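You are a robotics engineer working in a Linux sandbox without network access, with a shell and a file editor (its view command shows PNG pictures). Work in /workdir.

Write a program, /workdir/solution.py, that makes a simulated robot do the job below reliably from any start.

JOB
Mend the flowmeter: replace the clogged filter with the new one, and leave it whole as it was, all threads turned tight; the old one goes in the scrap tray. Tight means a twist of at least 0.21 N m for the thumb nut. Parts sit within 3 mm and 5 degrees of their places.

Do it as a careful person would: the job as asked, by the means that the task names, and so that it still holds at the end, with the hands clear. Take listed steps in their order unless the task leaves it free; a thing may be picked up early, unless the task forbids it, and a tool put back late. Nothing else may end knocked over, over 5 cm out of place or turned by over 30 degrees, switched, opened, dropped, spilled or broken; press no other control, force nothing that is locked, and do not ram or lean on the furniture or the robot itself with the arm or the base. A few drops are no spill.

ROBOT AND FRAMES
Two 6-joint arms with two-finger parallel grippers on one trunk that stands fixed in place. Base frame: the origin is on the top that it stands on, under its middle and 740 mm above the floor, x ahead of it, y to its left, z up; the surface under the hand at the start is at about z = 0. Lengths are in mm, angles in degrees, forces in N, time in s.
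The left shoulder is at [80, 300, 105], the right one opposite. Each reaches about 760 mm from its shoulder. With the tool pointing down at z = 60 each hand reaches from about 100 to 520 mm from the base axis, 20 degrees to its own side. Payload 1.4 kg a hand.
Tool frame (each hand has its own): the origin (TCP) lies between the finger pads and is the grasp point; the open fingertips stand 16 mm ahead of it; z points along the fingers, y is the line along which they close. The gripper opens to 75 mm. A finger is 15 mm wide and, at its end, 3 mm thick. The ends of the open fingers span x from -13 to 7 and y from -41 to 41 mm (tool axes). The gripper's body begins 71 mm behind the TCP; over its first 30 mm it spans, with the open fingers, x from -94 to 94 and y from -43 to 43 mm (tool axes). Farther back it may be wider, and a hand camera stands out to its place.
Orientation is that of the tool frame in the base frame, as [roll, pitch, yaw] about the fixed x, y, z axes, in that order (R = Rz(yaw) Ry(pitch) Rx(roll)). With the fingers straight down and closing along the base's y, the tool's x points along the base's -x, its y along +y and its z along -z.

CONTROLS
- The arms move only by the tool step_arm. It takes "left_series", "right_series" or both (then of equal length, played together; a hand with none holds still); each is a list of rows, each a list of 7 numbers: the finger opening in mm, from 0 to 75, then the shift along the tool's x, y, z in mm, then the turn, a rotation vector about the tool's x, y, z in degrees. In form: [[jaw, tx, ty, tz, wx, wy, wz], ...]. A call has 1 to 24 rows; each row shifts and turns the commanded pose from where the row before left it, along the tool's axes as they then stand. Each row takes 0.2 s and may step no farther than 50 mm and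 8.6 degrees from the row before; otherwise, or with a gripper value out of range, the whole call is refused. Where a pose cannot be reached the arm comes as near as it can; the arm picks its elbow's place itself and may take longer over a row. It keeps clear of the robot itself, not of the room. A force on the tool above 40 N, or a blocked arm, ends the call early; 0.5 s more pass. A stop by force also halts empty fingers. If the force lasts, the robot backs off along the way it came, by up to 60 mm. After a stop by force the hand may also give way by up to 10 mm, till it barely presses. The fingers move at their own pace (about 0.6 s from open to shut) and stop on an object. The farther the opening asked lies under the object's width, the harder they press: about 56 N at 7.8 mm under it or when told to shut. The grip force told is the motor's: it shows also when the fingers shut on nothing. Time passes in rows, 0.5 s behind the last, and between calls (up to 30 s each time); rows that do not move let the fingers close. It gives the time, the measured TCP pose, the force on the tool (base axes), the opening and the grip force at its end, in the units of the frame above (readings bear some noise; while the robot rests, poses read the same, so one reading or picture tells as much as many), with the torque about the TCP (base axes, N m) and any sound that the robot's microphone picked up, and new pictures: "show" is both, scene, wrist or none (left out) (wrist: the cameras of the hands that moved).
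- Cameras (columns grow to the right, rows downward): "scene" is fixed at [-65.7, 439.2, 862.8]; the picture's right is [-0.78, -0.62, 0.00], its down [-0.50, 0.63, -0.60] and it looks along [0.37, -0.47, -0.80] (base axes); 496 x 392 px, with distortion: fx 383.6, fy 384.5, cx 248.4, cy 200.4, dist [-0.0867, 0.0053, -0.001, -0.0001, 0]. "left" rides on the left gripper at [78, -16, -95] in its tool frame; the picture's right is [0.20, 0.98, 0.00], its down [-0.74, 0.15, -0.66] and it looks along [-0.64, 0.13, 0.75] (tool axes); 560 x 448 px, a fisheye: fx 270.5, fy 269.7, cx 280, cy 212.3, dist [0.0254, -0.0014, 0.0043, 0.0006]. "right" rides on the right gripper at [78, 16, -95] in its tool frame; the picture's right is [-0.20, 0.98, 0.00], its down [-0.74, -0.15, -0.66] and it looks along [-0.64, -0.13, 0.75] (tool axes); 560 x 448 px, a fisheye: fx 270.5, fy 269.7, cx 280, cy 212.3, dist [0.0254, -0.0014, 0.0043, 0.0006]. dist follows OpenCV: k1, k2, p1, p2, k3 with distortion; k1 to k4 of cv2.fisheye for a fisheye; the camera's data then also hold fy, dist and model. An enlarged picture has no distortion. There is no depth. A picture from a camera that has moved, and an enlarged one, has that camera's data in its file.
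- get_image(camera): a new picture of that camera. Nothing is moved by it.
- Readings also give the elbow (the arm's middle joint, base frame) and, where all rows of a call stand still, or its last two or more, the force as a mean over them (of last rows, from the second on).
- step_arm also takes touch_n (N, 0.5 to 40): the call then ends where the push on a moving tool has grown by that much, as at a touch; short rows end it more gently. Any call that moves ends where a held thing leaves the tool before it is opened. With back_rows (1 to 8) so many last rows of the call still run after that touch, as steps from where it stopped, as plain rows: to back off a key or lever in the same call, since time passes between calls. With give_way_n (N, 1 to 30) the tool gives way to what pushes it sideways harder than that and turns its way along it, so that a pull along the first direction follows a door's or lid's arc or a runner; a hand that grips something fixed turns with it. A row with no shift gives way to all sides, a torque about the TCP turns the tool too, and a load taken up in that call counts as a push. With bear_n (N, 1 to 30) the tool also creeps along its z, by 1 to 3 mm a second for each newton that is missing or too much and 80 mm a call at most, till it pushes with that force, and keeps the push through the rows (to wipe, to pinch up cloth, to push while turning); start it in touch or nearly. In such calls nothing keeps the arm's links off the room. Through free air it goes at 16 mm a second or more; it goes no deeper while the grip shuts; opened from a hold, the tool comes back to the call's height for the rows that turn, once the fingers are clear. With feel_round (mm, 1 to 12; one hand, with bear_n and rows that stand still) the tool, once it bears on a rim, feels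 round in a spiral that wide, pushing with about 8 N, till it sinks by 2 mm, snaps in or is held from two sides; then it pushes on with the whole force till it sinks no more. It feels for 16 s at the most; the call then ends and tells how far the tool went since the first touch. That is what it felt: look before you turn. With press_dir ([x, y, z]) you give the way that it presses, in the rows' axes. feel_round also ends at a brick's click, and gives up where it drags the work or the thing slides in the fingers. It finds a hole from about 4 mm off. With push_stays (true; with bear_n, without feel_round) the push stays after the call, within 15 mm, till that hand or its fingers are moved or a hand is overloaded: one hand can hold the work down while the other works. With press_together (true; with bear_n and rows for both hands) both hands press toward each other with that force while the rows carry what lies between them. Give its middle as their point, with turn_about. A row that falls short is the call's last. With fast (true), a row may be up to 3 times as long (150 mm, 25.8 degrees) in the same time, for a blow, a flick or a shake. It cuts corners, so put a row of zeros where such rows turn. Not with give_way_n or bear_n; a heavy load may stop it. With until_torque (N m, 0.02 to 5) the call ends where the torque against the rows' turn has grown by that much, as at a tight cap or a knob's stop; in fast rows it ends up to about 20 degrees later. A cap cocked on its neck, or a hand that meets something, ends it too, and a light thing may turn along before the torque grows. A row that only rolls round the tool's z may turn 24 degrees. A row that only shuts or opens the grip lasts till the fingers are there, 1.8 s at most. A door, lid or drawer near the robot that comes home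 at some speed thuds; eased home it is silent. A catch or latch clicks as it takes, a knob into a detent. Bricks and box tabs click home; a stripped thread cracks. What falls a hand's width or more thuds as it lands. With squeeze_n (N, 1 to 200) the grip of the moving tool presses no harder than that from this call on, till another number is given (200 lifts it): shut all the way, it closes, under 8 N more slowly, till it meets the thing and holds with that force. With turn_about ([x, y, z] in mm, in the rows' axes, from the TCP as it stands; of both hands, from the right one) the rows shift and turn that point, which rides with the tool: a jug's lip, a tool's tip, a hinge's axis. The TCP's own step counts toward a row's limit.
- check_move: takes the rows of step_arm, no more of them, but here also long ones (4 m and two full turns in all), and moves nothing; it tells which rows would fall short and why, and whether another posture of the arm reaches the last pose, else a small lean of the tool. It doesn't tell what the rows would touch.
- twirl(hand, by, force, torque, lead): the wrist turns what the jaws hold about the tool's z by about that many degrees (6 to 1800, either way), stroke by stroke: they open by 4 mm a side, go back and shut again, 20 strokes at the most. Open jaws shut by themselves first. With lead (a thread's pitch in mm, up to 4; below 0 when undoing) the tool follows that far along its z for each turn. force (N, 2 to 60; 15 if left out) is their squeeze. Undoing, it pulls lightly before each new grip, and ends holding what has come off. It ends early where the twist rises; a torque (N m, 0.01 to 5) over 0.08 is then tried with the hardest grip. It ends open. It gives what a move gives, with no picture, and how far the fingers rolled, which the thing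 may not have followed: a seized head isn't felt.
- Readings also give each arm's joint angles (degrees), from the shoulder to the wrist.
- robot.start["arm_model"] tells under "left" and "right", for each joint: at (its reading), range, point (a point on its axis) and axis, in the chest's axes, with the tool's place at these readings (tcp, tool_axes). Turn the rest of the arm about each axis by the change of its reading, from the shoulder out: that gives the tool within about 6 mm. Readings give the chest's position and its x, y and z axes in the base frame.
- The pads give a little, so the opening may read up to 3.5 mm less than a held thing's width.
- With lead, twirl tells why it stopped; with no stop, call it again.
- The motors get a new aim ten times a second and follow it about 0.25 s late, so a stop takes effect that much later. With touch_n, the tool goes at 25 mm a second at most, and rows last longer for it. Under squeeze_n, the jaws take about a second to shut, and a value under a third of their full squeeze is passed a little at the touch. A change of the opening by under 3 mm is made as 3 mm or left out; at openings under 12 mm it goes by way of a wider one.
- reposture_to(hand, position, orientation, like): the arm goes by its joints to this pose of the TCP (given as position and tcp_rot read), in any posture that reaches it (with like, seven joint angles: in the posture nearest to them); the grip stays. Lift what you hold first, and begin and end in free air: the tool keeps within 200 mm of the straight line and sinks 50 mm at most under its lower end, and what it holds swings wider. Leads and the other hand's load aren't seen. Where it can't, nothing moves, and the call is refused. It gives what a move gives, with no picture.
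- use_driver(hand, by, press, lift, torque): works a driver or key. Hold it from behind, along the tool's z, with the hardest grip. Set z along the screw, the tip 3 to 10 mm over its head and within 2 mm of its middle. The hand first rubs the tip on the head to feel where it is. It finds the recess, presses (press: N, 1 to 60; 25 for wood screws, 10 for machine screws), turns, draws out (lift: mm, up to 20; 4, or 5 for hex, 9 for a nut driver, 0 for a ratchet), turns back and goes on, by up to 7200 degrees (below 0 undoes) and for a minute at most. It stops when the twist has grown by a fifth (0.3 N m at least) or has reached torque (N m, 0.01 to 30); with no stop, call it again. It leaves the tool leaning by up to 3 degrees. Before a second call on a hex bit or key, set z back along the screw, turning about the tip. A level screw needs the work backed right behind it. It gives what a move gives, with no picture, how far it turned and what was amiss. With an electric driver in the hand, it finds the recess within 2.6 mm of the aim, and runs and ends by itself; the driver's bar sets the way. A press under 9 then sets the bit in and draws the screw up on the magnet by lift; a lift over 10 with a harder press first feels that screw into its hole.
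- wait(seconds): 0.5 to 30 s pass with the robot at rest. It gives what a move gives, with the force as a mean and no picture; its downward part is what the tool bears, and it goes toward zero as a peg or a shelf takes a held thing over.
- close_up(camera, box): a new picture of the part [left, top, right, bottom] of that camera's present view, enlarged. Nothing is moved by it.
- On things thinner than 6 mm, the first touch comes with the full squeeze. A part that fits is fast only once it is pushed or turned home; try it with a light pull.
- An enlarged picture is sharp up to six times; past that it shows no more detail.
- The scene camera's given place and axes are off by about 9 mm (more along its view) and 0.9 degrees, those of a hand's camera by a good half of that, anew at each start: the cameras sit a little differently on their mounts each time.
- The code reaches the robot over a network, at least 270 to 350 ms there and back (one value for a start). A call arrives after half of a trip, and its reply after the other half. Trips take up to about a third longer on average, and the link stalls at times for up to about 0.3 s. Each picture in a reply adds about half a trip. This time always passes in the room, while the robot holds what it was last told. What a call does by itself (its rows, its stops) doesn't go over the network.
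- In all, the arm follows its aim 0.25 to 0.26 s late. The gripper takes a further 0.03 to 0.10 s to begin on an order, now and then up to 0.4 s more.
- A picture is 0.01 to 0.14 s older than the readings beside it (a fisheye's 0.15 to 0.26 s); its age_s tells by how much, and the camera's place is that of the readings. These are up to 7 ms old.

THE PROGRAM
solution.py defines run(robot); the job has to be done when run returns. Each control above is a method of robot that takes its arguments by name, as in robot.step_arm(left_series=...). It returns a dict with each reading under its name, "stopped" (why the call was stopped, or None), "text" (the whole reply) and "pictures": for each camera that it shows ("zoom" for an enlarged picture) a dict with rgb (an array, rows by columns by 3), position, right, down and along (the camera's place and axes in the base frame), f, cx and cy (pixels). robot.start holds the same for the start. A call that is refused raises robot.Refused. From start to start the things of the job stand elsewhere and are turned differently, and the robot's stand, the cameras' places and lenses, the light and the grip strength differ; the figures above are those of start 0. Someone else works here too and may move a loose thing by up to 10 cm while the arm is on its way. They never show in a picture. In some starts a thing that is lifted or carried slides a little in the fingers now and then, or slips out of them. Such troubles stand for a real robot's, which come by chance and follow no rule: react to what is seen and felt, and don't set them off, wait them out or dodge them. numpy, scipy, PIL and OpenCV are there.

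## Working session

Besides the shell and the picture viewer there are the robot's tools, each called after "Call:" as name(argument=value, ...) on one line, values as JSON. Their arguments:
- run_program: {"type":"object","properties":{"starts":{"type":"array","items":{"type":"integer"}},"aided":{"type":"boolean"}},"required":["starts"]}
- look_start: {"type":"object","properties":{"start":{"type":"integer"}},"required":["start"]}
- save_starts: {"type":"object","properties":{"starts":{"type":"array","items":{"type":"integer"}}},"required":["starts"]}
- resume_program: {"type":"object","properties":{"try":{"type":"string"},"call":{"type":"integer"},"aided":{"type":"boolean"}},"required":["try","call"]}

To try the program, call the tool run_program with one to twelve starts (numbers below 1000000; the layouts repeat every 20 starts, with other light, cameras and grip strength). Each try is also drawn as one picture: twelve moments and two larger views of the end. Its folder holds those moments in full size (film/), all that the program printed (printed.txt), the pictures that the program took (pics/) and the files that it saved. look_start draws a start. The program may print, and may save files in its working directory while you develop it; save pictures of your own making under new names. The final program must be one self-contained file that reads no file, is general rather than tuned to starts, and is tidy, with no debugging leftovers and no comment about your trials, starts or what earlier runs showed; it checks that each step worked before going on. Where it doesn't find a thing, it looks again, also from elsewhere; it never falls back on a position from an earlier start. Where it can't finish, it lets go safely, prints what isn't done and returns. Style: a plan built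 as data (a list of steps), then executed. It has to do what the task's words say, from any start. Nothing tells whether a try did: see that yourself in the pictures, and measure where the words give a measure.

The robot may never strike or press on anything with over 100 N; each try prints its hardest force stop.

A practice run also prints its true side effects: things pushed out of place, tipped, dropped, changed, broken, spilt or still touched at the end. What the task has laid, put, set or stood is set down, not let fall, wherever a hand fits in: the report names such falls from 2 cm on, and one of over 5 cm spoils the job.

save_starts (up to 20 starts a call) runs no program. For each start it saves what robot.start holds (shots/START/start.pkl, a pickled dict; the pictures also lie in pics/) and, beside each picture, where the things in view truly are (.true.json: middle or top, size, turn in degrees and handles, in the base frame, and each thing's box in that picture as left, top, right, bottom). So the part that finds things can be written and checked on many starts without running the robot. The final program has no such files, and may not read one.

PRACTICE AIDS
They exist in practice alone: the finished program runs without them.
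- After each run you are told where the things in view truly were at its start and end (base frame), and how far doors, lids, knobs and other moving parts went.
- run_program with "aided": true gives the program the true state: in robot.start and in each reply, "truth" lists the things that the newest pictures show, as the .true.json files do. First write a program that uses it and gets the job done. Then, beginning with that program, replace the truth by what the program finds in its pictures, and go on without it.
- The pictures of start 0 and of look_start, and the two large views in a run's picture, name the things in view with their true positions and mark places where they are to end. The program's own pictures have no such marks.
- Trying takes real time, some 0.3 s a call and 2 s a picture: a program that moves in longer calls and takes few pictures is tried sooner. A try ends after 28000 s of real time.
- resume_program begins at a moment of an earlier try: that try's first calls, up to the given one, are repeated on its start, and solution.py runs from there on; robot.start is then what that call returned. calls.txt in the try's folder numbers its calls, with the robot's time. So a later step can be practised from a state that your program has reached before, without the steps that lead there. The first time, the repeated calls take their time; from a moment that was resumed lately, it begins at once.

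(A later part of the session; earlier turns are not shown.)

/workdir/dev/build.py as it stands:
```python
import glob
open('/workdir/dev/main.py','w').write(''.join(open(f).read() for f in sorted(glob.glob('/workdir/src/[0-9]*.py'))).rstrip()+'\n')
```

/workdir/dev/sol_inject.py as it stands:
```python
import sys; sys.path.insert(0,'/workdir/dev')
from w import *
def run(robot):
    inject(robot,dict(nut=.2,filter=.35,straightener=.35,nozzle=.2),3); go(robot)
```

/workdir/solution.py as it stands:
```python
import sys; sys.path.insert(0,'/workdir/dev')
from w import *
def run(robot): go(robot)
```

```bash
cd /workdir && sed -n 1200,1720p dev/main.py
```

```text
            if self.sight(part, self.hand, part.pose):
                part.unsure, part.odds = part.leans, None
                return True
            tried = [] if self.spot(part, self.hand) else tried + [swing]
        return False

    # -- searching

    def viewpoints(self):
        """The cameras to search with, each brought to a new place in turn."""
        self.rest()
        yield self.scene
        for hand in self.usable_hands():
            for inward, swing in ((45, 0), (0, 80), (0, 0), (-45, 0), (30, -80)):
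                self.switch(hand)
                self.hover(inward, swing)
                yield hand
                yield self.scene

    def spot(self, part, camera):
        """Searches a camera's whole view for a part. Each place that is tried becomes less likely."""
        if part.odds is None:
            away = np.zeros(GRID.shape[:2]) if part.pose is None else length(GRID - part.pose[:2, 3])
            part.odds = 1 / (1 + (away / 300) ** 3)
        yaw = 0 if part.pose is None else bearing(part.pose[:, 0])
        yaws = np.arange(-part.period / 2, part.period / 2 + 1, 15)
        forms = [(tumbled(part.shape, posture), yaw + turned) for posture in part.postures
                 for turned in ((0, 45, 90, 135) if posture == LYING else yaws)]
        ground = [other for other in (self.body, self.nozzle, self.tray) if other in self.standing(part)]
        picture, sights = camera.picture(), unit(apply(camera.view, TABLE + [0, 0, part.height / 2]))
        odds = part.odds * np.isinf(cast(camera.riders(), sights.reshape(-1, 3))[0]).reshape(part.odds.shape)
        for other in self.standing(part, *ground):
            odds[length(GRID - other.pose[:2, 3]) < (other.width / 2 if other.seat else 0)] = 0
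        for guess in likely_poses(picture, camera.view, forms, [solid for other in ground for solid in other.placed()], odds):
            part.odds[length(GRID - guess[:2, 3]) < 35] /= 3
            if self.sight(part, camera, frame(guess[:3, 3], rz(yaw)), 10, yaws, 0.58 if part.period else 0.66):
                part.pose[2, 3] = part.pose[2, 3] if part.leans else guess[2, 3]
                return True
        return False

    def locate(self, part):
        """Measures a part from close by, after a search if it is not where it was."""
        if not self.inspect(part) and not any(self.spot(part, camera) and self.inspect(part) for camera in self.viewpoints()):
            part.unsure = part.seat is not None
            raise Failed(f"the {part.name} is not to be seen")

    def spot_meter(self, camera):
        """Searches a camera's whole view for the meter. Returns its pose in the camera's frame, if it is there."""
        solids = [solid for part in self.parts if part.fixed for solid in part.placed()]
        for guess in likely_poses(camera.picture(), camera.view, [(solids, yaw) for yaw in range(0, 90, 15)]):
            picture, known = camera.picture(apply(guess, [0, 0, 50]), 170), spread([15, 15, 8], [1, 1, 8])
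            search = min(20 * picture.focal[0] / length(apply(camera.view, guess[:3, 3])), 40)
            guesses = (camera.view @ guess @ frame(axes=rz(quarter)) for quarter in range(0, 360, 90))
            found = best_fit(picture, solids, guesses, camera.riders(), known, search)
            if found.share > 0.62:
                return found.pose
        return None

    def bare_place(self, part, cost, need, lane=0):
        """The place of least cost that is seen to be bare for `need` mm round it, and as much along a lane through it."""
        def along(distances):
            cells = [(GRID + share * lane - GRID[0, 0]) / CELL for share in np.linspace(-1.3, 0.9, 6)]
            return np.min([map_coordinates(distances, cell.transpose(2, 0, 1), order=0) for cell in cells], 0)

        cost = np.where(along(np.min([solid.distance(TABLE) for solid in self.solids(part)], 0)) > need, cost, np.inf)
        bare = length(GRID - part.pose[:2, 3]) < part.radius + part.height
        for looks, camera in enumerate(self.viewpoints()):
            bare |= camera.picture().hues(apply(camera.view, TABLE)) == GREEN
            free = along(distance_transform_edt(binary_closing(bare, np.ones((3, 3)))) * CELL) > need - 10
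            if cost.min(where=free, initial=np.inf) < cost.min() + 40 * (looks + 1):
                return np.unravel_index(np.where(free, cost, np.inf).argmin(), cost.shape)
        raise OutOfReach(f"there is no free place for the {part.name}")

    def free_spot(self, part, *hands):
        """A place for a part, within easy reach of some hands and on the robot's side of the meter if it can be."""
        cost = length(GRID)
        for hand in hands or [self.nearer_hand()]:
            back = inverse(hand.foot)
            away = apply(back, TABLE)[..., :2]
            cost += abs(length(away) - 320) / 2 + 3 * np.maximum(away[..., 0] - back[0, 3], 0)
            cost[(length(away) < 220) | (length(away) > (520 if hands else 470)) | (away[..., 0] < 80)] = np.inf
        return frame(TABLE[self.bare_place(part, cost, max(part.radius + 25, 80))])

    def tipping_site(self, part):
        """A place near a part where a hand has room to swing along the x axis."""
        left, right = (GRID - hand.foot[:2, 3] for hand in self.hands)
        away = np.where((length(left) < length(right))[..., None], left, right)
        across, cost = unit(away) @ rz(-TIPPING_SWING)[:2, :2], length(GRID - part.pose[:2, 3]) + length(GRID) / 2
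        cost[(abs(length(away) - 292) > 72) | (away @ self.posts.pose[:2, 0] < 40)] = np.inf
        cell = self.bare_place(part, cost, 58, 90 * across)
        return frame(TABLE[cell], rz(bearing(across[cell])))
# ---------------------------------------------------------------- the job

NUDGES = [(0, 0, 0), (0, 0, 0), (0.8, 0.8, 1.5), (-0.8, -0.8, -1.5)]  # x, y, yaw
TIGHT = 0.32  # N m beyond the arm's own friction, with a reserve over the 0.21 N m asked for
BACKLASH = 8  # of each stroke, lost in the soft joints


class Job(Workplace):
    # -- carrying

    def let_go(self, part):
        hand = self.hand
        hand.held = None
        hand.grip(part.gap)
        hand.rise(part.height - part.grip_height + HEADROOM + 4)
        if abs(hand.lag).max() > 1.2:
            hand.synchronise()

    def take(self, part, goal, entry, keep_yaw):
        """Lifts a part in a grip that also suits its goal. Returns the goal, turned to suit the grip."""
        lying, yaw = part.posture == LYING, bearing(part.pose[:, 0])
        lift = 10 + max(part.seat[2] + part.entry - part.pose[2, 3], 0) * part.over_seat
        ends = [(apply(pose, [0, 0, part.grip_height]), (0, up), leaning(pose))
                for pose, up in ((part.pose, lift), (goal, entry + 10))]

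        def misfit(before, after):
            return wrapped(bearing(goal[:, 0]) - yaw - after + before, 180 if lying else 360) * keep_yaw

        def grips(hand):
            solids = self.solids(part)
            before, after = (hand.heading_to(tips) + SWINGS for tips, *_ in ends)
            for tilt in TILTS:
                taking, giving = (self.room(hand, tips, tilt, part.gap, solids, *rest) for tips, *rest in ends)
                least = np.minimum(taking[:, None], giving)
                worth = np.minimum(least, 8) - (abs(SWINGS)[:, None] + abs(SWINGS)) / 90 - abs(tilt - 15) / 15
                worth -= self.overreach(ends[0][0], before, tilt)[:, None] / 8
                worth[(least < 1.5) | (abs(misfit(before[:, None], after)) > 2.6)] = -np.inf
                worth[lying & (abs(wrapped(before - yaw, 180)) > 8)] = -np.inf
                for i, j in enumerate(worth.argmax(1)):
                    if worth[i, j] > -np.inf and (i % 3 == 0 or worth[i, j] == worth.max()):
                        poses = [reach_pose(tips, heading, tilt, slope)
                                 for (tips, _, slope), heading in zip(ends, (before[i], after[j]))]
                        yield worth[i, j], poses, (tilt, before[i], after[j])

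        tilt, before, after = self.best(grips, 2)
        self.lift(part, before, tilt, lift)
        return frame(goal[:3, 3], rz(bearing(goal[:, 0]) if keep_yaw and not lying else yaw + after - before))

    def fetch(self, part, goal, entry, keep_yaw):
        """Takes a part for a goal. If no hand reaches both ends, it is handed over by way of the table."""
        for hands in (self.hands, self.hands[:1], self.hands[1:]):
            with suppress(OutOfReach):
                return self.take(part, goal, entry, keep_yaw)
            with suppress(OutOfReach):
                self.put(self.take(part, self.free_spot(part, *hands), 0, False), 0)
                self.locate(part)
        return self.take(part, goal, entry, keep_yaw)

    def lift(self, part, heading, tilt, rise):
        def grip_at(pose, height):
            return reach_pose(apply(pose, [0, 0, height]), heading, tilt, leaning(pose))

        hand = self.hand
        hand.grip(part.gap)
        self.travel(hand.eased(grip_at(part.pose, part.height + HEADROOM + 2)))
        if length(part.pose[:2, 3]) < 120:
            self.look_at_meter()
        if not self.sight(part, hand, part.pose) and self.visible(part, hand, hand.pose) > 40:
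            raise Failed(f"the {part.name} is no longer where it was")
        pose = grip_at(part.pose, part.grip_height)
        hand.ease_down(pose, part.pose[:3, 2])
        hand.grip(0, part.squeeze)
        if abs(hand.sense("finger_gap") - part.width + 1.5) > 3.5:
            raise Failed(f"the fingers did not close on the {part.name}")
        hold, height = inverse(hand.pose) @ part.pose, hand.pose[2, 3]
        hold[1, 3] = 0
        if part.leans and part.over_seat:
            pose = grip_at(level(part.pose), part.grip_height + part.radius * length(part.pose[:2, 2]) - 5)
        hand.slide(raised(pose, 11), 4)
        if part.over_seat and hand.pose[2, 3] < height + 2.5:
            hand.slide(pose)
            raise Failed(f"the {part.name} does not come off")
        part.fixed = part.fallen = False
        hand.held, hand.hold, hand.origin = part, hold, level(part.pose)
        for step in np.linspace(11, rise + 3, int(rise / 15) + 2)[1:]:
            hand.slide(raised(pose, step), 5, learn=0.7)

    def press_down(self, pose, height, near):
        """Goes on down with a light push until the tool stops. Returns its height over a pose."""
        hand, push = self.hand, 7
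        while height > -6:
            hand.slide(raised(pose, height - (push if height > near else 5)), 3)
            last, height = height, hand.pose[2, 3] - pose[2, 3]
            if last - height < 2:
                if height < near or push > 7:
                    break
                push = 11
        return height

    def put(self, goal, entry):
        """Sets the held part down at its goal; where it meets a rim, it is lifted and tried again."""
        hand, part = self.hand, self.hand.held
        self.check_hold()
        self.travel(hand.eased(raised(goal @ inverse(hand.hold), entry + HEADROOM + 2)))
        lag, near = hand.lag, min(0.6 * entry, 4) if entry else 3.5 + length(goal[:2, 3]) / 100
        for x, y, yaw in NUDGES:
            if length(goal[:2, 3]) < 120:
                self.look_at_meter()
            self.check_hold()
            pose = goal @ frame([x, y, 0], rz(yaw)) @ inverse(hand.hold)
            hand.ease_down(raised(pose, entry + 4))
            height = self.press_down(pose, entry + 4, near)
            if height < near:
                hand.slide(raised(pose, height - 1))
                part.pose = level(hand.pose @ hand.hold)
                return self.let_go(part)
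            hand.lag = lag
            hand.slide(raised(pose, entry + HEADROOM + 8), 5)
        raise Failed(f"the {part.name} does not go down to its place")

    def lies_at(self, part, goal, within):
        """Looks whether a part is at a place; if it is not, finds out where it is."""
        if length(goal[:2, 3]) < 120 and length(self.hand.pose[:2, 3]) < 150:
            self.look_at_meter()
        if part.unsure or not (self.sight(part, self.hand, part.pose) and part.is_at(goal[:3, 3], within)):
            self.locate(part)
        return part.is_at(goal[:3, 3], within)

    def check_place(self, part, goal, within):
        posture = part.posture
        if not self.lies_at(part, goal, within) or part.posture != posture:
            raise Failed(f"the {part.name} is not in its place")

    def set_aside(self, part, goal):
        self.put(self.fetch(part, goal, 0, False), 0)
        self.check_place(part, goal, 8)

    def tip_over(self, part, site):
        """Gives a tumbled part a quarter turn toward upright, swinging the tool along the site's x axis."""
        heading, foot_first = bearing(site[:, 0]), part.posture == INVERTED or part.pose[:, 0] @ site[:, 0] > 0
        tilts = TIPPING_TILTS[::1 if foot_first else -1]
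        poses = [reach_pose(apply(site, [0, 0, part.grip_height]), heading, tilt) for tilt in tilts]
        self.best(lambda hand: [(1, poses, None)] if min(map(hand.margin, poses)) > 0 else [], 1)
        part.pose = frame(part.pose[:3, 3], rz(heading if foot_first else heading + 180))
        self.lift(part, heading, tilts[0], 20)
        hand, middle = self.hand, frame([0, 0, part.height / 2], ry(-90))
        part.assume(part.posture - 90)
        hand.hold = hand.hold @ middle @ frame([0, 0, -part.height / 2])
        self.check_hold()
        hand.origin = frame(site[:3, 3] + [0, 0, 2], (poses[1] @ hand.hold)[:3, :3])
        self.put(hand.origin, 0)
        part.unsure = part.posture == UPRIGHT

    def stand_up(self, part):
        """Sets a part on its foot again if it has tumbled."""
        site = None
        for _ in range(6):
            if part.posture == UPRIGHT:
                return
            site = self.tipping_site(part) if site is None else site
            askew = part.posture == LYING and abs(part.pose[:, 1] @ site[:, 0]) > 0.25
            if askew or length(part.pose[:2, 3] - site[:2, 3]) > 15:
                self.put(self.fetch(part, site, 0, part.posture == LYING), 0)
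            else:
                self.tip_over(part, site)
            self.locate(part)
        raise Failed(f"the {part.name} does not stand up")

    def park(self, nut):
        if nut.over_seat or not self.lies_at(nut, nut.bay, 8) or nut.posture != UPRIGHT:
            self.stand_up(nut)
            self.set_aside(nut, nut.bay)

    def clear_meter(self):
        """Makes sure that the nuts that wait on the meter are out of the way."""
        for nut in self.nuts:
            if length(nut.pose[:2, 3]) < 120:
                self.park(nut)

    def take_off(self, part):
        goal = self.free_spot(part)
        self.locate(part)
        if length(part.pose[:2, 3]) < 150:
            if not part.fallen:
                self.clear_meter()
            self.set_aside(part, goal)

    def install(self, part):
        """Lets a part down into its seat."""
        goal = frame(part.seat)
        self.locate(part)
        self.stand_up(part)
        if part.fallen or not part.is_at(part.seat):
            self.put(self.fetch(part, goal, part.entry, part.keep_yaw), part.entry)
            self.check_place(part, goal, 2.5)

    def stack(self, part, below=None):
        """Fits a part into the meter, once the one below it is seen in its place."""
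        if not part.is_at(part.seat):
            if length(part.pose[:2, 3]) < 150 and part.fallen:
                self.take_off(part)
            if below:
                self.install(below)
            self.clear_meter()
        self.install(part)
        if part is self.nozzle:
            part.pose, part.fixed = frame(part.seat), True

    def scrap(self, part):
        self.locate(self.tray)
        self.locate(part)
        if part.fallen or not self.in_tray(part):
            if not part.fallen:
                self.clear_meter()
            part.fallen = False
            goal = self.fetch(part, raised(self.tray.pose, TRAY_FLOOR), 40, False)
            self.locate(self.tray)
            self.put(frame([*self.tray.pose[:2, 3], TRAY_FLOOR], goal[:3, :3]), 0)
            self.locate(self.tray)
            self.locate(part)
        if not self.in_tray(part):
            raise Failed(f"the {part.name} is not in the tray")

    def in_tray(self, part):
        return (abs(apply(inverse(self.tray.pose), part.pose[:3, 3])) < [52, 37, 12]).all()

    # -- threads

    def take_stance(self, nut, direction):
        """Puts the open fingers round a nut where they have the longest stroke. Returns that stroke."""
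        nut.fixed, nut.pose[:2, 3] = False, nut.seat[:2]
        tips = apply(nut.pose, [0, 0, nut.grip_height])
        low = np.r_[tips[:2], LUG_TOP + nut.grip_height]

        def strokes(hand):
            for tilt in TILTS:
                free = self.room(hand, low, tilt, nut.width + 8, self.solids(nut), (0, 20)) > 3
                bounds = np.flatnonzero(np.diff(np.r_[0, free, 0])).reshape(-1, 2) - [0, 1]
                for first, last in hand.heading_to(tips) + SWINGS[bounds]:
                    spare = max(last - first - 160, 0) / 2
                    if last - first >= 25:
                        worth = last - first - 2 * spare - abs(tilt - 20) / 10 + 5 * min(tilt, 0)
                        headings = np.linspace(first + spare, last - spare, 5)[::direction]
                        yield worth, [reach_pose(low, heading, tilt) for heading in headings], (tilt, *headings[[0, -1]])

        tilt, start, end = self.best(strokes, 60)
        hand, pose = self.hand, reach_pose(tips, start, tilt)
        hand.grip(nut.width + 10)
        self.travel(hand.eased(raised(pose, 32)))
        self.look_at_meter()
        hand.ease_down(pose)
        return tilt, start, end

    def arc(self, nut, tilt, start, end, step):
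        """The poses of the hand as it swings round a nut."""
        tips = apply(nut.pose, [0, 0, nut.grip_height])
        return [reach_pose(tips, heading, tilt) for heading in np.linspace(start, end, int(abs(end - start) / step) + 2)[1:]]

    def swing_back(self, nut, stance):
        """Lets go of a nut in mid-stroke and returns to the stroke's start."""
        hand, (tilt, start, end) = self.hand, stance
        heading = (start + end) / 2 + wrapped(bearing(hand.pose[:, 1]) - 90 - (start + end) / 2)
        hand.slide(reach_pose(apply(nut.pose, [0, 0, nut.grip_height]), heading, tilt))
        hand.grip(nut.width + 8)
        hand.move(self.arc(nut, tilt, heading, start, 15))

    def spin(self, nut, stance, turns, squeeze):
        """Turns a nut along its thread, stroke by stroke. On the way down it ends where the fingers slip."""
        hand, (tilt, start, end) = self.hand, stance
        shut, opened, gain = nut.width - 10, nut.width + 8, (abs(end - start) - BACKLASH) / 360
        for _ in range(int(np.ceil(turns / gain))):
            here = hand.command - hand.lag
            nut.pose[2, 3] = np.clip(nut.pose[2, 3] + PITCH * gain * np.sign(end - start), LUG_TOP, THREAD_TOP)
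            forth = hand.rows(self.arc(nut, tilt, start, end, 22), shut, 60, 25)
            there = forth[-1][1]
            back = hand.rows(self.arc(nut, tilt, end, start, 22), opened, 60, 25, there)
            stopped = hand.play([(shut, here), *forth, (shut, there), (opened, there), *back], 0.2, fast=True, squeeze_n=squeeze)
            if stopped and SLIPPED not in stopped:
                raise Failed(f"the {hand.side} arm was stopped: {stopped}")
            if stopped:
                self.swing_back(nut, stance)
                if end < start:
                    return

    def tighten(self, nut, stance):
        """Makes one slow stroke with a hard grip. Tells whether the nut held against it."""
        hand, (tilt, start, end) = self.hand, stance
        heading, twists = start - 8, [0]
        hand.move(self.arc(nut, tilt, start, heading, 4), learn=0)
        friction = max(hand.sense("torque")[2], 0)
        hand.grip(0, 50)
        while not (tight := max(twists) > 1.6 * TIGHT or np.sum(np.array(twists) > TIGHT) > 2) and heading > end:
            heading, last = heading - (7 if twists[-1] < 0.12 else 4), heading
            hand.move(self.arc(nut, tilt, last, heading, 8), learn=0)
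            twists.append(hand.sense("torque")[2] - friction)
        self.swing_back(nut, stance)
        return tight

    def remove_nut(self, nut):
        nut.fixed, nut.bay = False, frame([*polar(68, bearing(nut.seat) + 60), DISC_TOP])
        if length(nut.bay[:2, 3] - self.nearer_hand().foot[:2, 3]) < 175:
            nut.bay = self.free_spot(nut)
        self.locate(nut)
        if nut.over_seat:
            self.spin(nut, self.take_stance(nut, 1), (THREAD_TOP - nut.pose[2, 3]) / PITCH + 0.8, 60)
            self.let_go(nut)
            self.locate(nut)
        self.park(nut)

    def screw_on(self, nut):
        self.locate(nut)
        if not nut.over_seat or nut.posture != UPRIGHT or nut.leans or nut.fallen:
            self.install(nut)
        stance = self.take_stance(nut, -1)
        self.spin(nut, stance, (nut.pose[2, 3] - LUG_TOP) / PITCH + 0.6, 25)
        tight = any(self.tighten(nut, stance) for _ in range(3))
        self.let_go(nut)
        self.check_place(nut, frame([*nut.seat[:2], LUG_TOP]), 2)
        if not tight:
            raise Failed(f"the {nut.name} is not tight yet")
        nut.pose, nut.fixed = frame([*nut.seat[:2], LUG_TOP]), True

    # -- beginning and end

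    def raise_hands(self):
        for self.hand in self.hands:
            self.hand.rise(max(180 - self.hand.pose[2, 3], 0))
            self.hand.synchronise()
            self.rest()

    def find_meter(self):
        """Moves the world frame to the meter."""
        for camera in self.viewpoints():
            if (seen := self.spot_meter(camera)) is not None:
                meter = level(inverse(camera.view) @ seen)
                meter[2, 3] = 0
                self.scene.mount = seen if camera is self.scene else self.scene.mount @ meter
                return self.move_robot(inverse(meter), self.hands)
        raise Failed("the flowmeter is not to be seen")

    def find(self, part):
        if not any(self.spot(part, camera) for camera in self.viewpoints()):
            raise Failed(f"the {part.name} is not to be seen")

    def calibrate(self):
        hand = self.nearer_hand()
        self.use(hand)
        shift = hand.foot[:2, 3] - apply(self.posts.pose, FOOT[hand.side])[:2]
        self.move_robot(frame([*shift, 0]), self.usable_hands()[1:])

    def recover(self, trouble):
        """Empties the hand and gets it clear after a step has failed."""
        hand, part = self.hand, self.hand.held
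        if isinstance(trouble, Lost):
            part.pose, hand.held = level(hand.pose @ hand.hold), None
            part.pose[2, 3] = part.seat[2] if part.over_seat else from_above(self.solids(part), part.pose[None, :2, 3])[0][0]
            part.unsure = part.fallen = True
            for nut in self.nuts:
                nut.unsure |= not nut.over_seat and length(nut.pose[:2, 3] - part.pose[:2, 3]) < part.radius + 90
        elif part:
            return self.put(hand.origin, part.entry * (length(hand.origin[:2, 3] - part.seat[:2]) < 6))
        elif hand.sense("grasp_force") > 5:
            hand.grip(min(hand.sense("finger_gap") + 12, 75))
        hand.rise(40)
        hand.synchronise()
        hand.grip(75)
        if part:
            self.locate(part)

    def drop_out(self):
        """Sets down what the hand still holds, straight below it."""
        hand = self.hand
        hand.play(hand.rows(line(hand.aim, raised(hand.aim, -(hand.pose @ hand.hold)[2, 3] - 5)), hand.jaw), touch_n=6)
        self.let_go(hand.held)


# ---------------------------------------------------------------- the plan

ATTEMPTS = 6


def plan(job):
    """The steps, each as (what it does, action, its arguments...)."""
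    return [("raise the hands", job.raise_hands),
            ("find the flowmeter", job.find_meter),
            ("calibrate the nearer arm", job.calibrate),
            *((f"find the {part.name}", job.find, part) for part in (job.new_filter, job.tray)),
            *((f"take off {nut.name}", job.remove_nut, nut) for nut in job.nuts),
            *((f"take off the {part.name}", job.take_off, part) for part in (job.nozzle, job.straightener)),
            ("put the clogged filter in the scrap tray", job.scrap, job.old_filter),
            ("fit the new filter", job.stack, job.new_filter),
            ("fit the flow straightener", job.stack, job.straightener, job.new_filter),
            ("fit the inlet nozzle", job.stack, job.nozzle, job.straightener),
            *((f"screw {nut.name} on tight", job.screw_on, nut) for nut in job.nuts),
            ("take the hand away", job.rest)]


def attempt(job, action, *arguments):
    """Runs an action. Returns what went wrong, if anything did."""
    try:
        action(*arguments)
    except (Failed, job.scene.robot.Refused) as trouble:
        print(f"Trouble: {trouble}")
        return trouble
    return None


def execute(job, steps):
    """Runs the steps in order, each until it has worked. Returns those that are not done."""
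    for index, (_, *step) in enumerate(steps):
        for _ in range(ATTEMPTS):
            trouble = attempt(job, *step)
            if trouble is None:
                break
            for _ in range(2):
                trouble = trouble and attempt(job, job.recover, trouble)
            if job.hand.held:
                attempt(job, job.drop_out)
        else:
            attempt(job, job.rest)
            return steps[index:]
    return []


def run(robot):
    job = Job(robot)
    undone = execute(job, plan(job))
    print("Not done: " + "; ".join(step[0] for step in undone) if undone else "The flowmeter is mended.")
```

```bash
cd /workdir && cat dev/w.py && cat dev/sum.py && cp dev/sol_inject.py solution.py && python3 dev/build.py
```

```text
# dev wrapper: logging, truth, state saving
import sys,pickle,time,functools
import main as M
from main import *
np.set_printoptions(precision=1,suppress=True,linewidth=200)
T00=time.time(); LOG=[]; OUT=open('trace.txt','w'); S=dict(calls=0,t=0,truth={},job=None,meter=None,depth=0)
def say(*a): print('%6.1f'%S['t'],' '*S['depth'],*a,file=OUT,flush=True)
class Spy:
    def __init__(s,robot): s.r=robot; s.start=robot.start; s.Refused=robot.Refused
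    def __getattr__(s,n):
        f=getattr(s.r,n)
        def g(**kw):
            r=f(**kw); S['calls']+=1; S['t']=r.get('time_s',S['t'])
            if r.get('truth'): S['now']=r['truth']
            if r.get('stopped') or 'out of reach' in r['text']: say('!!',n,r['stopped'],[l for l in r['text'].split('\n') if not l.startswith(('right_','left_','chest','time'))])
            elif 'sound' in r['text'] or 'heard' in r['text']: say('!!',[l for l in r['text'].split('\n') if not l.startswith(('right_','left_','chest','time'))])
            return r
        return g
def truth(part):
    if S['meter'] is None or 'now' not in S: return None
    L=[t for t in S['now'] if part.name.startswith(t['name']) and 'centre' in t]
    if not L: return None
    return L
def versus(part,pose):
    L=truth(part)
    if not L: return ''
    c=apply(pose,[17 if 'nozzle' in part.name else 0,0,20 if 'tray' in part.name else part.height/2])
    t=min(L,key=lambda t:length(np.array(t['centre'])-S['meter']-c))
    return 'err%s yaw %s tilt %s'%(c-(np.array(t['centre'])-S['meter']),t['yaw']+90,t['tilt'])
_fit=M.fit
def fit(picture,solids,guess,others,known,search):
    r=_fit(picture,solids,guess,others,known,search)
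    LOG.append(dict(t=S['t'],pic={**picture.__dict__,'rgb':cv2.imencode('.jpg',picture.rgb.astype(np.uint8),[1,95])[1]},solids=solids,guess=guess,others=others,known=known,search=search,fit=r,who=sys._getframe(1).f_code.co_name))
    S['fit']='#%d share %.2f n %d'%(len(LOG)-1,r.share,r.count); return r
M.fit=fit
def hook(cls,name,after=None):
    f=getattr(cls,name)
    def g(self,*a,**k):
        if not after: say(name,*[x.name for x in a if isinstance(x,Part)]); S['depth']+=1
        S['fit']=''; old=self.hand.pose if cls is Job else None
        try: r=f(self,*a,**k)
        except Exception as e: say('EXC',name,repr(e)); raise
        finally:
            if not after: S['depth']-=1
        o=after and after(self,r,old,*a)
        if o: say(name,*o)
        return r
    setattr(cls,name,g)
def d6(T): v=untwist(T); return np.r_[v[:3],np.degrees(v[3:])]
hook(Job,'look_at_meter',lambda j,r,old:(r,S['fit'],d6(inverse(old)@j.hand.pose)))
hook(Job,'sight',lambda j,r,old,p,c,*a:(p.name,c.name,r,S['fit'],'P%d'%p.posture,*((p.pose[:3,3],'%.1f'%bearing(p.pose[:,0]),versus(p,p.pose)) if r else ())))
hook(Job,'check_hold',lambda j,r,old,*a:(r,S['fit'],(j.hand.pose@j.hand.hold)[:3,3],'lean %.1f'%lean(j.hand.pose@j.hand.hold),'yaw %.1f'%bearing((j.hand.pose@j.hand.hold)[:,0]),'hold',j.hand.hold[:3,3],versus(j.hand.held,j.hand.pose@j.hand.hold)))
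hook(Job,'best',lambda j,r,old,*a:(j.hand.side,r and np.hstack([x for x in r if np.ndim(x)<2])))
hook(Job,'spot_meter',lambda j,r,old,c:(c.name,r is not None,S['fit']))
hook(Job,'move_robot',lambda j,r,old,*a:(inverse(j.posts.pose)[:3,3],'%.1f'%bearing(inverse(j.posts.pose)[:,0]),S['meter']))
hook(Hand,'allows',lambda h,r,old,*a:('no',) if not r else None)
for n in ('free_spot','tipping_site'): hook(Job,n,lambda j,r,old,*a:(r[:3,3],bearing(r[:,0]).round()))
hook(Job,'travel',lambda j,r,old,g,*a:(j.hand.side,apply(g,FINGERTIPS),'off',j.hand.pose[:3,3]-g[:3,3],'lag',j.hand.lag))
hook(Hand,'ease_down',lambda h,r,old,p,*a:(apply(p,FINGERTIPS),'off',h.pose[:3,3]-p[:3,3]))
hook(Hand,'slide',lambda h,r,old,p,*a:(apply(p,FINGERTIPS),'off',h.pose[:3,3]-p[:3,3],'F',h.sense('wrist_force')) if sys._getframe(2).f_code.co_name!='ease_down' else None)
hook(Hand,'move',lambda h,r,old,p,*a:('tz',h.sense('torque')[2],'gap',h.sense('finger_gap'),'yawlag %.1f'%wrapped(bearing(h.pose[:,1])-bearing(p[-1][:,1])),'off',h.pose[:3,3]-p[-1][:3,3],'F',h.sense('wrist_force')) if sys._getframe(2).f_code.co_name=='tighten' else None)
hook(Hand,'grip',lambda h,r,old,*a:(a,h.sense('finger_gap'),h.sense('grasp_force')))
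hook(Hand,'synchronise',lambda h,r,old,*a:(h.lag,))
hook(Hand,'calibrate_mount',lambda h,r,old,*a:(r,S['fit']))
for n in 'locate use take_stance spin take put let_go tighten spot recover drop_out lies_at swing_back tip_over stand_up'.split(): hook(Job,n)
def cams(job): return job.hands+[job.scene]
def mark(job,tag):
    rb=job.scene.robot
    for h in cams(job): h.robot=None
    pickle.dump((job,S['calls'],S['meter'],tag),open(f"state_{S['calls']}.pkl",'wb'))
    for h in cams(job): h.robot=rb
    say('== MARK',tag,'call',S['calls'],'rt %.0f'%(time.time()-T00))
def finish(): pickle.dump(LOG,open('fits.pkl','wb'))
def go(robot,resume=None,last=None,extra=None):
    rb=Spy(robot); first=0
    if resume:
        job,S['calls'],S['meter'],(first,_)=pickle.load(open(f'/workdir/runs/{resume[0]}/state_{resume[1]}.pkl','rb'))
        for h in cams(job): h.robot=rb
        fresh=Job(rb)
        for a,b in zip(job.parts+job.hands,fresh.parts+fresh.hands):
            for k,v in b.__dict__.items():
                if k not in a.__dict__ or k in ('shape','waist','squeeze','marks','face'): a.__dict__[k]=v
            if isinstance(a,Part): a.assume(a.posture)
    else:
        tr={t['name']:t for t in robot.start.get('truth') or []}
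        if 'inlet nozzle' in tr: S['meter']=((np.array(tr['inlet nozzle']['centre'])-[17,0,93])/10).round()*10
        job=Job(rb)
    try:
        steps=plan(job)
        for i in range(first,last or len(steps)):
            mark(job,(i,steps[i][0]))
            if execute(job,steps[i:i+1]): print('NOT DONE',steps[i][0]); break
        else: mark(job,(last,'end')); print('done t=%.0f'%S['t'])
        if extra: extra(job)
    finally: finish()
    return job
PICS=[]
def shot(job,tag,around=None,radius=60):
    h=job.hand; p=h.picture(around,radius)
    PICS.append(dict(tag=tag,pic={**p.__dict__,'rgb':p.rgb.astype(np.uint8)},view=h.view,mount=h.mount,gap=h.sense('finger_gap'),truth=S.get('now'),meter=S['meter'],hold=h.hold)); pickle.dump(PICS,open('shots.pkl','wb'))
def tour(job,tag,at,radius,views=((0,10,45),(60,25,35),(-60,25,35),(0,40,20))):
    h=job.hand; at=np.array(at,float)
    for swing,tilt,up in views:
        job.travel(h.eased(reach_pose(at+[0,0,up+radius/2],h.heading_to(at)+swing,tilt)))
        if length(at[:2])<120: job.look_at_meter()
        shot(job,tag,at,radius)
_pat=Picture.pattern
def pattern(p,pts): r=_pat(p,pts); say('pattern %.3f'%r); return r
Picture.pattern=pattern
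def views(job,part,tag):
    job.locate(part); h=job.hand; solids=job.solids()
    tips=apply(part.pose,[0,0,part.height+30]); n=0
    for swing,tilt in ((0,10),(60,25),(-60,-10),(0,40),(-50,25),(70,-20)):
        pose=reach_pose(tips,h.heading_to(tips)+swing,tilt)
        if h.margin(pose)<3 or clearance(apply(pose,hand_points(h.jaw)),solids)<10 or not job.approachable(pose): continue
        job.travel(pose); shot(job,(part.name,tag,swing,tilt),apply(part.pose,[0,0,part.height/2]),part.radius+part.height/2+9); PICS[-1].update(pose=part.pose,others=job.bodies(h,part))
    shot(job,(part.name,tag,'whole')); PICS[-1].update(pose=part.pose,others=job.bodies(h,part))
    job.rest(); c=job.scene
    for p in (c.picture(),c.picture(apply(part.pose,[0,0,part.height/2]),part.radius+part.height/2+30)):
        PICS.append(dict(tag=(part.name,tag,'scene'),pic={**p.__dict__,'rgb':p.rgb.astype(np.uint8)},view=c.view,pose=part.pose,others=job.bodies(c,part),truth=S.get('now'),meter=S['meter']))
    pickle.dump(PICS,open('shots.pkl','wb'))
    job.locate(part)
def inject(robot,odds,most=3):
    """dev only: lets held parts fall in mid-carry"""
    rng=np.random.default_rng(int(abs(robot.start['left_position'][0]*977+robot.start['right_position'][1]*131))+int(time.time())%1000); left=[most]; _t=Job.travel
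    def travel(j,goal):
        h=j.hand; names=[f.f_code.co_name for f in (sys._getframe(k) for k in range(1,7))]
        if h.held and left[0] and 'recover' not in names and 'tip_over' not in names and rng.random()<odds.get(h.held.name.split()[1],0):
            left[0]-=1; P=line(h.aim,goal,10); P=P[rng.integers(len(P))].copy(); tip=apply(P,FINGERTIPS); tip[2]=rng.uniform(150,170) if length(tip[:2])<190 else rng.uniform(90,130)
            _t(j,h.eased(reach_pose(tip,h.heading_to(tip)+rng.choice([-70,70]),rng.choice([-35,50]))))
            say('!! INJECTED DROP',h.held.name,(h.pose@h.hold)[:3,3],'lean %d'%lean(h.pose@h.hold)); w=h.held.width
            h.play([(w+14,h.command-h.lag)]); h.grip(0)
        _t(j,goal)
    Job.travel=travel
def inject2(robot,odds,most=3,seed=0):
    """dev only: lets held parts fall at a random row of their real way"""
    rng=np.random.default_rng(int(abs(robot.start['left_position'][0]*977+robot.start['right_position'][1]*131))+seed); left=[most]; _t=Job.travel; _r=Hand.run; due=[None]
    def travel(j,goal):
        h=j.hand; names=[f.f_code.co_name for f in (sys._getframe(k) for k in range(1,7))]
        if h.held and left[0] and 'recover' not in names and 'tip_over' not in names and rng.random()<odds.get(h.held.name.split()[1],0):
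            due[0]=rng.uniform(0,1); left[0]-=1
        try: _t(j,goal)
        finally: due[0]=None
    def run(h,steps,learn=0.0,**kw):
        if due[0] is not None and h.held:
            rise=sys._getframe(2).f_code.co_name=='rise'; u=due[0]
            if not rise or u<0.25:
                k=int(len(steps)*(u*4 if rise else max(u-0.25,0)/0.75 if u>=0.25 else u)); due[0]=None; w=h.held.width
                P=h.model(steps[k][1])@h.hold; say('!! INJECTED DROP',h.held.name,P[:3,3],'lean %d'%lean(P),'row',k,'of',len(steps))
                h.play(steps[:k]+[(min(w+12,75),a) for _,a in steps[k:k+2]]+[(min(w+12,75),steps[k:k+2][-1][1])]); h.grip(0)
        return _r(h,steps,learn,**kw)
    Job.travel=travel; Hand.run=run
# python3 dev/sum.py RUN : odd lines of the traces
import sys,glob,re
for d in sorted(glob.glob(f'/workdir/runs/{int(sys.argv[1]):03d}_start{sys.argv[2] if len(sys.argv)>2 else "*"}')):
    L=open(d+'/trace.txt').read().split('\n'); print('#####',d.split('/')[-1],L[-2].strip()[:70]); step=''; tz=[]; fs={}; last=''
    for l in L:
        if 'MARK' in l: step=re.search(r'\((\w+)',l)[1]+' c'+re.search(r'call (\d+)',l)[1]
        elif '!!' in l or ('EXC' in l and l.split('(',1)[-1]!=last):
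            last=l.split('(',1)[-1]
            if 'left the tool' in l and int(step.split()[0])>=14 and 'EXC' not in l: tz.append('S')
            else: print(' ',step,re.sub(' +',' ',l)[:150])
        elif 'move tz' in l: tz.append(l.split('tz ')[1].split()[0])
        elif 'tighten' in l: tz.append('|')
        elif ' False ' in l: k=step.split()[0]+':'+l.split()[1][:5]; fs[k]=fs.get(k,0)+1
    E=[max(abs(float(x)) for x in m[1].split()) for l in L if (m:=re.search(r'err\[([^\]]*)\]',l)) and 'tray' not in l]
    print('  unseen',fs,'err>2.5:',sum(e>2.5 for e in E),'of',len(E)); print('  tz',' '.join(tz)[:400])
```

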